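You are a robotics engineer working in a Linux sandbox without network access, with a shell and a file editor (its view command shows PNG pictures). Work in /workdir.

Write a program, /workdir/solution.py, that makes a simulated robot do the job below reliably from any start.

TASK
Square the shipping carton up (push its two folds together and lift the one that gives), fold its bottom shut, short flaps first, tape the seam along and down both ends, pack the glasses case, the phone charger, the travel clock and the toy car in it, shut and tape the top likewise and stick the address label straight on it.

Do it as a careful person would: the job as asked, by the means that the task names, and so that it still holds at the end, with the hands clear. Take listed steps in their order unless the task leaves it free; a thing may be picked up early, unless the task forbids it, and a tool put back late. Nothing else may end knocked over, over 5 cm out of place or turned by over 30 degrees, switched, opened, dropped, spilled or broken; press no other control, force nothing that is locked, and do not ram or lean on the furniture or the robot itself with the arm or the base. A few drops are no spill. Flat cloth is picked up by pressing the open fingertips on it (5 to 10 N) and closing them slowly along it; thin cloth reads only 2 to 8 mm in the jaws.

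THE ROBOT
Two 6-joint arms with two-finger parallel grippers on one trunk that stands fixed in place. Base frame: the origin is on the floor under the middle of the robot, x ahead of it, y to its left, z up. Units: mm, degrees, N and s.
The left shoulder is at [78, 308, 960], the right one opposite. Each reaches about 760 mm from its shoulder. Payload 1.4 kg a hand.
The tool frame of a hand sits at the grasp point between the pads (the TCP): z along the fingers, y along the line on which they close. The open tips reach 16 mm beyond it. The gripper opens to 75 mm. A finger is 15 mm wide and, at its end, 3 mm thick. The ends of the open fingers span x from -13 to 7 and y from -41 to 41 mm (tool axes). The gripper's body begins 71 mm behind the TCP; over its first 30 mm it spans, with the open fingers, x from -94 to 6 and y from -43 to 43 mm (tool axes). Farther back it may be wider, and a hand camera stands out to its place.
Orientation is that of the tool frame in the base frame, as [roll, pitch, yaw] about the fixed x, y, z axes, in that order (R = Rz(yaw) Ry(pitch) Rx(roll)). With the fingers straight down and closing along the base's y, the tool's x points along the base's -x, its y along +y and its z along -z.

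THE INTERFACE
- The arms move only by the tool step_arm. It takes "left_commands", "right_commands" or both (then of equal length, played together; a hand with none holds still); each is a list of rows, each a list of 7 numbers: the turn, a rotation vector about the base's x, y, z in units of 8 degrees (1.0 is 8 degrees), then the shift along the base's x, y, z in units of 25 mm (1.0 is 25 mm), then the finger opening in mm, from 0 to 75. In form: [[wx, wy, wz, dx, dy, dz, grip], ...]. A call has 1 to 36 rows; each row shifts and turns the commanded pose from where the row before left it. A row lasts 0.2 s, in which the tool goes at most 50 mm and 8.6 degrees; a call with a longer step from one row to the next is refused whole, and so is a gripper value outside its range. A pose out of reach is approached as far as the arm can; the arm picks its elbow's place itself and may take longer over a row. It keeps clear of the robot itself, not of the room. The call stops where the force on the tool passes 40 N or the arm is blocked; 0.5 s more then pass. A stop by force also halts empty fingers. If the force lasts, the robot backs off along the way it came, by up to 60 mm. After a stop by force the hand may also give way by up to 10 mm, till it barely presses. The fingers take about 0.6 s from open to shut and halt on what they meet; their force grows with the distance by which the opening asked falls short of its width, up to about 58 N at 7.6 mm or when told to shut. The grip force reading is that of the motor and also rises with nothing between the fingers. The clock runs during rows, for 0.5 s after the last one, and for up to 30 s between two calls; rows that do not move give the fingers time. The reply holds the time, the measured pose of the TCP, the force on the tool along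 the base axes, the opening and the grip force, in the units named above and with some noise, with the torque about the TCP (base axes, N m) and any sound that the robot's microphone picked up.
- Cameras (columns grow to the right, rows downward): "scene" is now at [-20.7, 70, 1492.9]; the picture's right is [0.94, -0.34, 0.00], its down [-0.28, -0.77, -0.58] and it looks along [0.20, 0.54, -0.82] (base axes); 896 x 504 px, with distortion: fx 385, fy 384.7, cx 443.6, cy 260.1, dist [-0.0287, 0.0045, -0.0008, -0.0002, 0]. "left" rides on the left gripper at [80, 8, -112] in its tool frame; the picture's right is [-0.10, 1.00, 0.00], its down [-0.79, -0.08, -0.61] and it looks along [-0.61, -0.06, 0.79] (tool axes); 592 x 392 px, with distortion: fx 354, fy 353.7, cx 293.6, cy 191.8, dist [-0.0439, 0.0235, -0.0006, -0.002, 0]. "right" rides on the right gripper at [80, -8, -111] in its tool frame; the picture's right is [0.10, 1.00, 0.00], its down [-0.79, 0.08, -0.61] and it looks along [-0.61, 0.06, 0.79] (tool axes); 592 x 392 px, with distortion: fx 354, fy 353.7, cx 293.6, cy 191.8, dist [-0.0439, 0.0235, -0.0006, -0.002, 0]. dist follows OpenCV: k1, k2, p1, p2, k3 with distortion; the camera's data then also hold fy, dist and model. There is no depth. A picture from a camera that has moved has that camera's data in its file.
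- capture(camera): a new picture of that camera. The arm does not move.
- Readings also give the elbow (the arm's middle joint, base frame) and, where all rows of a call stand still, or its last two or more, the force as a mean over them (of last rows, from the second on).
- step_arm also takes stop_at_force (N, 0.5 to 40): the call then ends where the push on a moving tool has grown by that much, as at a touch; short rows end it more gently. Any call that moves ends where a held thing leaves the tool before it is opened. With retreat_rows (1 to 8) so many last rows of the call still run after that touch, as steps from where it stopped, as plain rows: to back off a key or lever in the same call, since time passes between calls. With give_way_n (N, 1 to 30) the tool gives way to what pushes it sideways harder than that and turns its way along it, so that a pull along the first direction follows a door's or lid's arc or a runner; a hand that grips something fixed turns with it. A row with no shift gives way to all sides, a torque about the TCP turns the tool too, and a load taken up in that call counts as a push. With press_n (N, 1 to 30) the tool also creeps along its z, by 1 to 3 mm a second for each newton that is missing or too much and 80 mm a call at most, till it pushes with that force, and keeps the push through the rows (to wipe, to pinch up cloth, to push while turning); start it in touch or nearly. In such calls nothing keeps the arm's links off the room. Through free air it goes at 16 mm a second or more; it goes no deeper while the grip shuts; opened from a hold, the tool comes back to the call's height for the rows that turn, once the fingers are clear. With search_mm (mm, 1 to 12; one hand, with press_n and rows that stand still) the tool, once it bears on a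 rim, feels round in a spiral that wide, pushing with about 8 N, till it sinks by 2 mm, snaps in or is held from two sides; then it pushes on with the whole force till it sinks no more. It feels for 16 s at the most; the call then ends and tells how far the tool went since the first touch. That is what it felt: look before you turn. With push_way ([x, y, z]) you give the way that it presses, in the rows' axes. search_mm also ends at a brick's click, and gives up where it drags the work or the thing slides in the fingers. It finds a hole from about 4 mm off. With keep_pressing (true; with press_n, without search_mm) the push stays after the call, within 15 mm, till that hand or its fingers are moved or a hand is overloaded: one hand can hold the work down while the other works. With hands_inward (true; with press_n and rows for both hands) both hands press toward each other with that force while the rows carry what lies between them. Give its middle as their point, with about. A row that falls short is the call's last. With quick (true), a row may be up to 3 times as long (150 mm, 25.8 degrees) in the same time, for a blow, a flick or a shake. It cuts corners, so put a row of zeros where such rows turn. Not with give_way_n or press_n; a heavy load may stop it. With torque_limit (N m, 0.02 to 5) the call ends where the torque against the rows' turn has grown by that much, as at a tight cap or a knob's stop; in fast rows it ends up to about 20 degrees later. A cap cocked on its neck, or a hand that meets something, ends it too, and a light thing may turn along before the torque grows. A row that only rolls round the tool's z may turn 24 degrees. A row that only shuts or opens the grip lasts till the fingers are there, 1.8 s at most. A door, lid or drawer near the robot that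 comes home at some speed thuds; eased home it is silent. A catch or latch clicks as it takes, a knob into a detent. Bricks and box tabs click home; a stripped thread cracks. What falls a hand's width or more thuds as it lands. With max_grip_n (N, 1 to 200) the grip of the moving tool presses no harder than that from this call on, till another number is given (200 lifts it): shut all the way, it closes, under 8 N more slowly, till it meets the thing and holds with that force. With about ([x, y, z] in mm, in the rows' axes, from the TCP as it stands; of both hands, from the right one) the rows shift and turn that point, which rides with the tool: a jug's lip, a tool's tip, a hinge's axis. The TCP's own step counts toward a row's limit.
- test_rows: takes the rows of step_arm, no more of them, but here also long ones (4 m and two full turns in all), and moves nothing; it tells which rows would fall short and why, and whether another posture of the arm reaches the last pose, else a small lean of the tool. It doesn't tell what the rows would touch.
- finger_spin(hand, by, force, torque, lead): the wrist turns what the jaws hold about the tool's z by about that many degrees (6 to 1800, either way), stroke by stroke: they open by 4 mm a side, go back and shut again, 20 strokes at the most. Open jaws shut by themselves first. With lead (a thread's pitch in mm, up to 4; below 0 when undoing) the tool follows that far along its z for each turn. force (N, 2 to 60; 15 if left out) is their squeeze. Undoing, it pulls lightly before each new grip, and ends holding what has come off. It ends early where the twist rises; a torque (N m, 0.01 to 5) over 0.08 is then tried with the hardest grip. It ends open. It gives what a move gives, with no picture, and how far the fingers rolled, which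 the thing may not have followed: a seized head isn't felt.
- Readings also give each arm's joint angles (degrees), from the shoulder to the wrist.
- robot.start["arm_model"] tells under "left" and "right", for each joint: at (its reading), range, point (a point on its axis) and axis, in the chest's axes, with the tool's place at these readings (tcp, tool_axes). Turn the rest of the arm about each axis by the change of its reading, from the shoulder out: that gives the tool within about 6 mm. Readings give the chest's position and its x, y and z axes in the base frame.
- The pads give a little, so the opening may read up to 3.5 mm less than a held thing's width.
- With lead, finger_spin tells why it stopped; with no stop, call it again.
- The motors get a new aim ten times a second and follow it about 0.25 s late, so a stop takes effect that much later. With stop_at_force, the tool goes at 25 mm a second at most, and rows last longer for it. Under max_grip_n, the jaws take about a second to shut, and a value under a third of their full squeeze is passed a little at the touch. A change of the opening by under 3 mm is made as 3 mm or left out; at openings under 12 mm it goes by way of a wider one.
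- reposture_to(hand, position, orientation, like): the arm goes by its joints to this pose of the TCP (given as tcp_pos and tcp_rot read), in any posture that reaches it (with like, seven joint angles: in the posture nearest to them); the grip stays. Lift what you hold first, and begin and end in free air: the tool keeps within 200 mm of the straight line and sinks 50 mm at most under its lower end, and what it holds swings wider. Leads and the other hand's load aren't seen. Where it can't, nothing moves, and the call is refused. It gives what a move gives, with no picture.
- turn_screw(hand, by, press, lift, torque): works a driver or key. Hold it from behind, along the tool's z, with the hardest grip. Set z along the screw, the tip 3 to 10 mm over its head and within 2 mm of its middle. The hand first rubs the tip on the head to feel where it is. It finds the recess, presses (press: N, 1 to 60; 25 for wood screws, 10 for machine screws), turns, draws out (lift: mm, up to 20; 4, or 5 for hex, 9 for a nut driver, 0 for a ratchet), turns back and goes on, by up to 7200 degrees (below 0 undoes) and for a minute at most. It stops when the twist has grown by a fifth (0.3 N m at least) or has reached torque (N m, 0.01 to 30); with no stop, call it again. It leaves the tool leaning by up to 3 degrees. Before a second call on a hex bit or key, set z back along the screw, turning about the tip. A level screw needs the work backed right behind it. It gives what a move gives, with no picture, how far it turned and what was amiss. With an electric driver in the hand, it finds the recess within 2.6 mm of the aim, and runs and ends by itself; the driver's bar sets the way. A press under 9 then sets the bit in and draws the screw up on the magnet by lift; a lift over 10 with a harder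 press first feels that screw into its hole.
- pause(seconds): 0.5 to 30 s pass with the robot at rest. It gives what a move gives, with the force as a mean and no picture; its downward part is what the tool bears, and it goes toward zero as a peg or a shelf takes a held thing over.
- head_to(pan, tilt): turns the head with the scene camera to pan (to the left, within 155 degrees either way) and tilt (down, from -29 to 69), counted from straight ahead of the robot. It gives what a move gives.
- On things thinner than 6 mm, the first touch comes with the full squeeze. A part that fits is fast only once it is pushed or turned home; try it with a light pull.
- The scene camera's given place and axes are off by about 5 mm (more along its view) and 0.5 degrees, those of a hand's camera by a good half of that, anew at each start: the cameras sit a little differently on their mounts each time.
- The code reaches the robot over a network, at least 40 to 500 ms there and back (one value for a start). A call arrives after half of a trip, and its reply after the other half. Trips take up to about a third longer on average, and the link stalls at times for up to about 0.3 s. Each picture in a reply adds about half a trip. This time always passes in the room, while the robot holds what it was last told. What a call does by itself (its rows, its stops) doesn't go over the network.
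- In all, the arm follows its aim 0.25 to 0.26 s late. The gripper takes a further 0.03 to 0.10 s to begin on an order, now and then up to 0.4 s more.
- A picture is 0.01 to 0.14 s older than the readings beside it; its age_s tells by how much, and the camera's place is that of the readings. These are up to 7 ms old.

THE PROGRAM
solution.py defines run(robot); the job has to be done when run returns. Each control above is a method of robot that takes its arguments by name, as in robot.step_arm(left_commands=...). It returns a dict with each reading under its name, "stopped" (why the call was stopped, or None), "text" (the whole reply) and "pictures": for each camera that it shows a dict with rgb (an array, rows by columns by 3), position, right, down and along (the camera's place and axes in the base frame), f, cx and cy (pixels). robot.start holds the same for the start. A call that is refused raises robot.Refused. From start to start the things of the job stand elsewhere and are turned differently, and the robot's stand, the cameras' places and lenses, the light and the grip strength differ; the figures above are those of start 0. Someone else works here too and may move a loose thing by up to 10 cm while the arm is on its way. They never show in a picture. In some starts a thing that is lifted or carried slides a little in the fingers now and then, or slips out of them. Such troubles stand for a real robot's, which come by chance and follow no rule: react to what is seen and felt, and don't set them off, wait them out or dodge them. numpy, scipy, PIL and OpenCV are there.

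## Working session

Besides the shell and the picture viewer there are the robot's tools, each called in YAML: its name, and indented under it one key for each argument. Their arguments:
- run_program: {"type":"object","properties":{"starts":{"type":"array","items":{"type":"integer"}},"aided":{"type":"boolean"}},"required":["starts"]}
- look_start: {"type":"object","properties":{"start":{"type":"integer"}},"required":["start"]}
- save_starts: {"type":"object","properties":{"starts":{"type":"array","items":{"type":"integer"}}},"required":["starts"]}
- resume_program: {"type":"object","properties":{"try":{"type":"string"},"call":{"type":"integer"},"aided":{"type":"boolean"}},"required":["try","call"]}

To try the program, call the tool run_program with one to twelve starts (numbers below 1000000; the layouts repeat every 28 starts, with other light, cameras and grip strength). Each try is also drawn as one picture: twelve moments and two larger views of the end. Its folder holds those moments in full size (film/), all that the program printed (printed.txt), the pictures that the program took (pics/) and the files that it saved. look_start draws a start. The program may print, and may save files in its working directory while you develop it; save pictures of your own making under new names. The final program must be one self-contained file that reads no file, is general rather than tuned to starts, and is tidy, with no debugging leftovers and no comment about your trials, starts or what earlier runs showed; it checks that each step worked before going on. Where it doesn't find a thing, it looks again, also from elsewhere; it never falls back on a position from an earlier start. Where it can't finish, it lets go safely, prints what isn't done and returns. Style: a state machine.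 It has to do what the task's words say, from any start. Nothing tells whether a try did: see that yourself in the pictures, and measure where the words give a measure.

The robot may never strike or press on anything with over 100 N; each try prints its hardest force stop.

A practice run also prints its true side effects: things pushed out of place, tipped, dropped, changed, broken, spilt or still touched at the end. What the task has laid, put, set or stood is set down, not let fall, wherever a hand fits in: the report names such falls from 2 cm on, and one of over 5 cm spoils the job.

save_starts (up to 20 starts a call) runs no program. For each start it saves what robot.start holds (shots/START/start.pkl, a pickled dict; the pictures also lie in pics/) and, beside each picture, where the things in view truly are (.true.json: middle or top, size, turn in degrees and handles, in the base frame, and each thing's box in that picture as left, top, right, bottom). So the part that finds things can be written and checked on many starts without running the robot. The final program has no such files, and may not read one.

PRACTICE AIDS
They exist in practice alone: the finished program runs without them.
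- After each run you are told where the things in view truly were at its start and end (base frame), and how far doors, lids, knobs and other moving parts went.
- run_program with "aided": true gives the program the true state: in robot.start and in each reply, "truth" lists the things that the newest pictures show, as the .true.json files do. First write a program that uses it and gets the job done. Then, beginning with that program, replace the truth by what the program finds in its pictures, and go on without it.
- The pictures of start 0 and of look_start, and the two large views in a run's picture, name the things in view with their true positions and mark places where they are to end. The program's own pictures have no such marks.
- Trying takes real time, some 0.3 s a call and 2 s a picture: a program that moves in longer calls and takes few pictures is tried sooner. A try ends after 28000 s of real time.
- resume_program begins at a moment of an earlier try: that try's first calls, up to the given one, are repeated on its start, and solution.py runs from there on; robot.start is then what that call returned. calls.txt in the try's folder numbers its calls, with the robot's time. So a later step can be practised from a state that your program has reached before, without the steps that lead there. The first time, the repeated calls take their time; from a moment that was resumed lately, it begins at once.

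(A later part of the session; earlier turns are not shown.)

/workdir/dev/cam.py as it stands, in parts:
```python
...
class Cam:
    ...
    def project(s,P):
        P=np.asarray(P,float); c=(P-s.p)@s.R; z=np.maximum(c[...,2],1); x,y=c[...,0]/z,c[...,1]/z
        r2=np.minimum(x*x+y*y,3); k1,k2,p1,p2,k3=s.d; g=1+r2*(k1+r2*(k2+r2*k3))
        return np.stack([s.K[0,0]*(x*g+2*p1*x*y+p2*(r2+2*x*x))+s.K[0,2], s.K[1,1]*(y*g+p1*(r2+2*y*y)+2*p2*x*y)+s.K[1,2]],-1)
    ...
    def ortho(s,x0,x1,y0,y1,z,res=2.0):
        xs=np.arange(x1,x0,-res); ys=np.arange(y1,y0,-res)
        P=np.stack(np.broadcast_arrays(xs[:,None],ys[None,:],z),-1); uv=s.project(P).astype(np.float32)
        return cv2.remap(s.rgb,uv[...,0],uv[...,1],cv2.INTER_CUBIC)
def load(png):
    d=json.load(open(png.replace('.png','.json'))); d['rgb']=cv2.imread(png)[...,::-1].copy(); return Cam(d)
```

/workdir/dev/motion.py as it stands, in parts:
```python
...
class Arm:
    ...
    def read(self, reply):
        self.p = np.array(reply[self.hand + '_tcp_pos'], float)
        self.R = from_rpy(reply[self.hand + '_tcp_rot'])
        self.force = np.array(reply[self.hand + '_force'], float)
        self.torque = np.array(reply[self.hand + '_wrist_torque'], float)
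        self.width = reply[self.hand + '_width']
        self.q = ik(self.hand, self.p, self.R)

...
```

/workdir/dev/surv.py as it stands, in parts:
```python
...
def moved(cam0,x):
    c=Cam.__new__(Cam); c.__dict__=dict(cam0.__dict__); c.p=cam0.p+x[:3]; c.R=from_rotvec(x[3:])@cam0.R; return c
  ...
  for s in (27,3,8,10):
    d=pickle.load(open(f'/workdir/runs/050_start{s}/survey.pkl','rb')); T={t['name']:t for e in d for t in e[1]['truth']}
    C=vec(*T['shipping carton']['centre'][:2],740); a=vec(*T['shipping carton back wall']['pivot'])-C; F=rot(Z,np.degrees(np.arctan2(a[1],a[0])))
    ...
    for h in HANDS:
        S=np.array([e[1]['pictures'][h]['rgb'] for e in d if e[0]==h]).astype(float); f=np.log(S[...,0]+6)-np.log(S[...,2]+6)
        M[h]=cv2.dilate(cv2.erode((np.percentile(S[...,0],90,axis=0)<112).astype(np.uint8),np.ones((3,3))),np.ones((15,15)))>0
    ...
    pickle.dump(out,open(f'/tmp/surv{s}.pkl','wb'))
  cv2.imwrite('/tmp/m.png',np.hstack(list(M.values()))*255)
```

```bash
cd /workdir
python3 - <<'EOF'
import sys,pickle,cv2,numpy as np
sys.path.insert(0,'dev'); from cam import *
ims=[]
for s in (27,3,8,10):
    d=pickle.load(open(f'runs/050_start{s}/survey.pkl','rb'))
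    c=Cam(d[4][1]['pictures']['scene']); im=c.ortho(50,1350,-800,900,740,2)[...,::-1].copy()
    for x in range(100,1350,100):
        cv2.putText(im,str(x),(0,(1350-x)//2),0,.4,(0,255,255))
        for y in range(-800,900,100): cv2.circle(im,((900-y)//2,(1350-x)//2),1+(y==0),(0,255,0),-1)
    ims.append(im)
cv2.imwrite('/tmp/m.png',np.vstack([np.hstack(ims[:2]),np.hstack(ims[2:])]))
EOF
```

```text
(no output)
```

View /tmp/m.png

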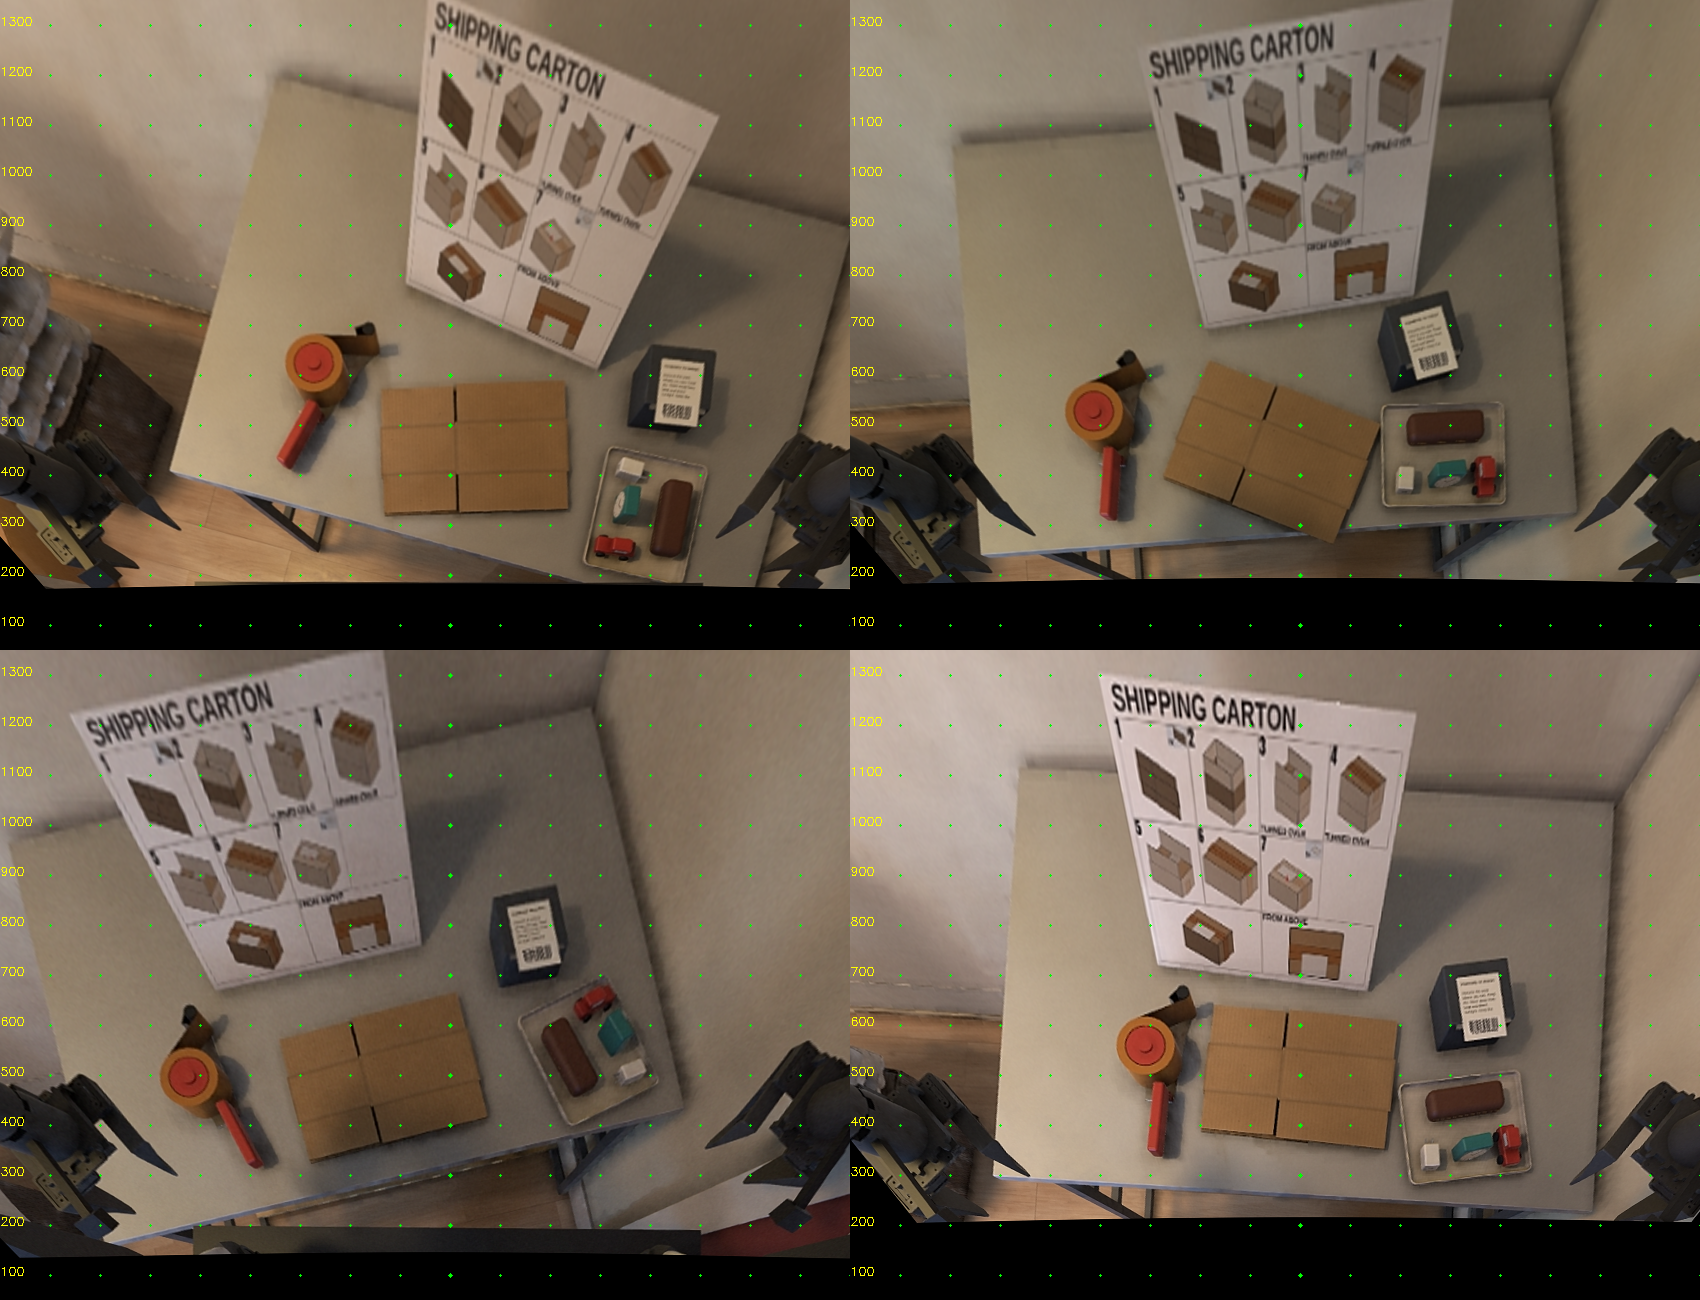

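```bash
cd /workdir/dev; cat > surv4.py <<'EOF'
import sys; sys.argv=['','base,way']
import io,contextlib
with contextlib.redirect_stdout(io.StringIO()): exec(open('surv3.py').read())
X0=dict((k,x[i]) for k,i in idx.items())
print(val('base').reshape(8,-1)); print(val('way'))
for h in HANDS:
  for s in (27,3,8,10):
    d=pickle.load(open(f'/workdir/runs/050_start{s}/survey.pkl','rb')); E=[e for e in d if e[0]==h]
    S=np.array([e[1]['pictures'][h]['rgb'] for e in E]).astype(float); m=cv2.resize(np.median(S[...,0],0),None,fx=4,fy=4,interpolation=cv2.INTER_CUBIC)
    tips=[]
    for x0,x1 in((150,290),(300,440)):
        sub=m[480:900,x0*4:x1*4]; bg=np.median(sub[:20]); ys,xs=np.nonzero(sub<bg*.72); y0=ys.min(); tips.append(((xs[ys<y0+12].mean()+.5)/4+x0-.5,(y0+.5)/4+120-.5))
    cam=Cam(E[0][1]['pictures'][h]); p,R=E[0][2][h][:2]; mo=np.array([X0['mount',s,h,i] for i in range(6)]); P=p+np.array([(0,-39.5,16),(0,39.5,16)])@R.T
    print(h,s,'nominal',(tips-cam.project(P)).ravel(),'calibrated',(tips-moved(cam,np.r_[R@mo[:3],R@mo[3:]]).project(P)).ravel(),cam.K[0,0])
EOF
python3 surv4.py
```

```text
[[ 6.48 -1.54  1.2   0.89 -0.35]
 [-1.59 -1.77 -3.49  0.12 -0.27]
 [ 0.6  -0.06  2.02  0.64 -0.58]
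 [ 2.32 -4.81 -2.9   0.3  -0.05]
 [ 5.71  2.43  1.71  0.86 -0.05]
 [ 5.72 -0.44 -1.18  0.11 -0.36]
 [ 3.28 -0.26  2.32  0.78 -0.46]
 [ 4.62 -0.11 -1.15  0.2  -0.04]]
[-0.17 -0.05 -0.02 -0.03 -0.05 -0.02]
left 27 nominal [ -4.47 -12.82  -0.48 -14.15] calibrated [ -3.62 -10.05   0.4  -11.25] 354.0
left 3 nominal [-3.35 -5.46 -4.51 -6.8 ] calibrated [ -4.2  -10.32  -0.75 -11.95] 354.0
left 8 nominal [ -4.37 -15.51  -1.91 -18.01] calibrated [ -3.54  -8.7   -0.11 -10.95] 354.0
left 10 nominal [-10.45 -10.04  -4.35 -10.47] calibrated [-4.26 -7.92  0.21 -8.41] 354.0
right 27 nominal [ -2.83 -21.48   5.94 -21.35] calibrated [ -2.02 -11.81   3.83 -12.11] 354.0
right 3 nominal [-11.63 -14.74  -4.32 -13.68] calibrated [ -1.57 -12.49   3.23 -11.71] 354.0
right 8 nominal [ -9.38 -13.94  -1.36 -11.79] calibrated [ -1.14 -11.56   3.22  -9.66] 354.0
right 10 nominal [-10.63 -15.61  -4.61 -15.27] calibrated [ -2.39 -12.36   1.56 -12.62] 354.0
```

```bash
cd /workdir; python3 - <<'EOF'
import glob,cv2,numpy as np
fs=[sorted(glob.glob(f'runs/{r}_start27/pics/*_scene.png'))[k] for r,k in (('033',1),('033',-1),('036',-1),('040',2),('047',-1),('048',-1))]
ims=[]
for f in fs:
    im=cv2.imread(f)[120:340,290:510]; L=np.log(cv2.GaussianBlur(im.astype(np.float32),(0,0),.8)+6); c=cv2.applyColorMap(np.clip((L[...,2]-L[...,0])*160,0,255).astype(np.uint8),cv2.COLORMAP_TURBO)
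    ims.append(cv2.resize(np.hstack([im,c]),None,fx=2,fy=2,interpolation=cv2.INTER_CUBIC))
cv2.imwrite('/tmp/m.png',np.vstack([np.hstack(ims[i:i+2]) for i in (0,2,4)]))
EOF
python3 - <<'EOF'
import pickle
d=pickle.load(open('/workdir/runs/050_start27/survey.pkl','rb')); T={t['name']:t for e in d for t in e[1]['truth']}
for n,t in sorted(T.items()):
    if 'pivot' in t: print(n[16:],t['centre'],t['pivot'],t['axis'],t['now'])
EOF
```

```text
back bottom flap [364.0, -127.0, 751.0] [402.0, -126.0, 751.0] [0.03, -1.0, 0.0] 0.0
back top flap [541.0, -122.0, 751.0] [503.0, -123.0, 751.0] [-0.03, 1.0, 0.0] 0.0
back wall [452.0, -125.0, 751.0] [456.0, -235.0, 749.0] [-1.0, -0.03, 0.0] 178.0
front bottom flap [359.0, 22.0, 742.0] [397.0, 24.0, 742.0] [-0.03, 1.0, 0.0] 0.0
front top flap [537.0, 28.0, 742.0] [499.0, 26.0, 742.0] [0.03, -1.0, 0.0] 0.0
left bottom flap [362.0, 58.0, 748.0] [400.0, 59.0, 748.0] [0.03, -1.0, 0.03] 0.0
left top flap [532.0, 63.0, 748.0] [494.0, 61.0, 748.0] [-0.03, 1.0, -0.03] 0.0
left wall [447.0, 60.0, 748.0] [449.0, -15.0, 749.0] [-1.0, -0.03, 0.0] 2.0
right bottom flap [369.0, -162.0, 744.0] [407.0, -161.0, 744.0] [-0.03, 1.0, -0.03] -0.0
right top flap [538.0, -157.0, 744.0] [500.0, -159.0, 744.0] [0.03, -1.0, 0.03] -0.0
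right wall [453.0, -160.0, 744.0] [451.0, -85.0, 743.0] [-1.0, -0.03, 0.0] 2.0
```

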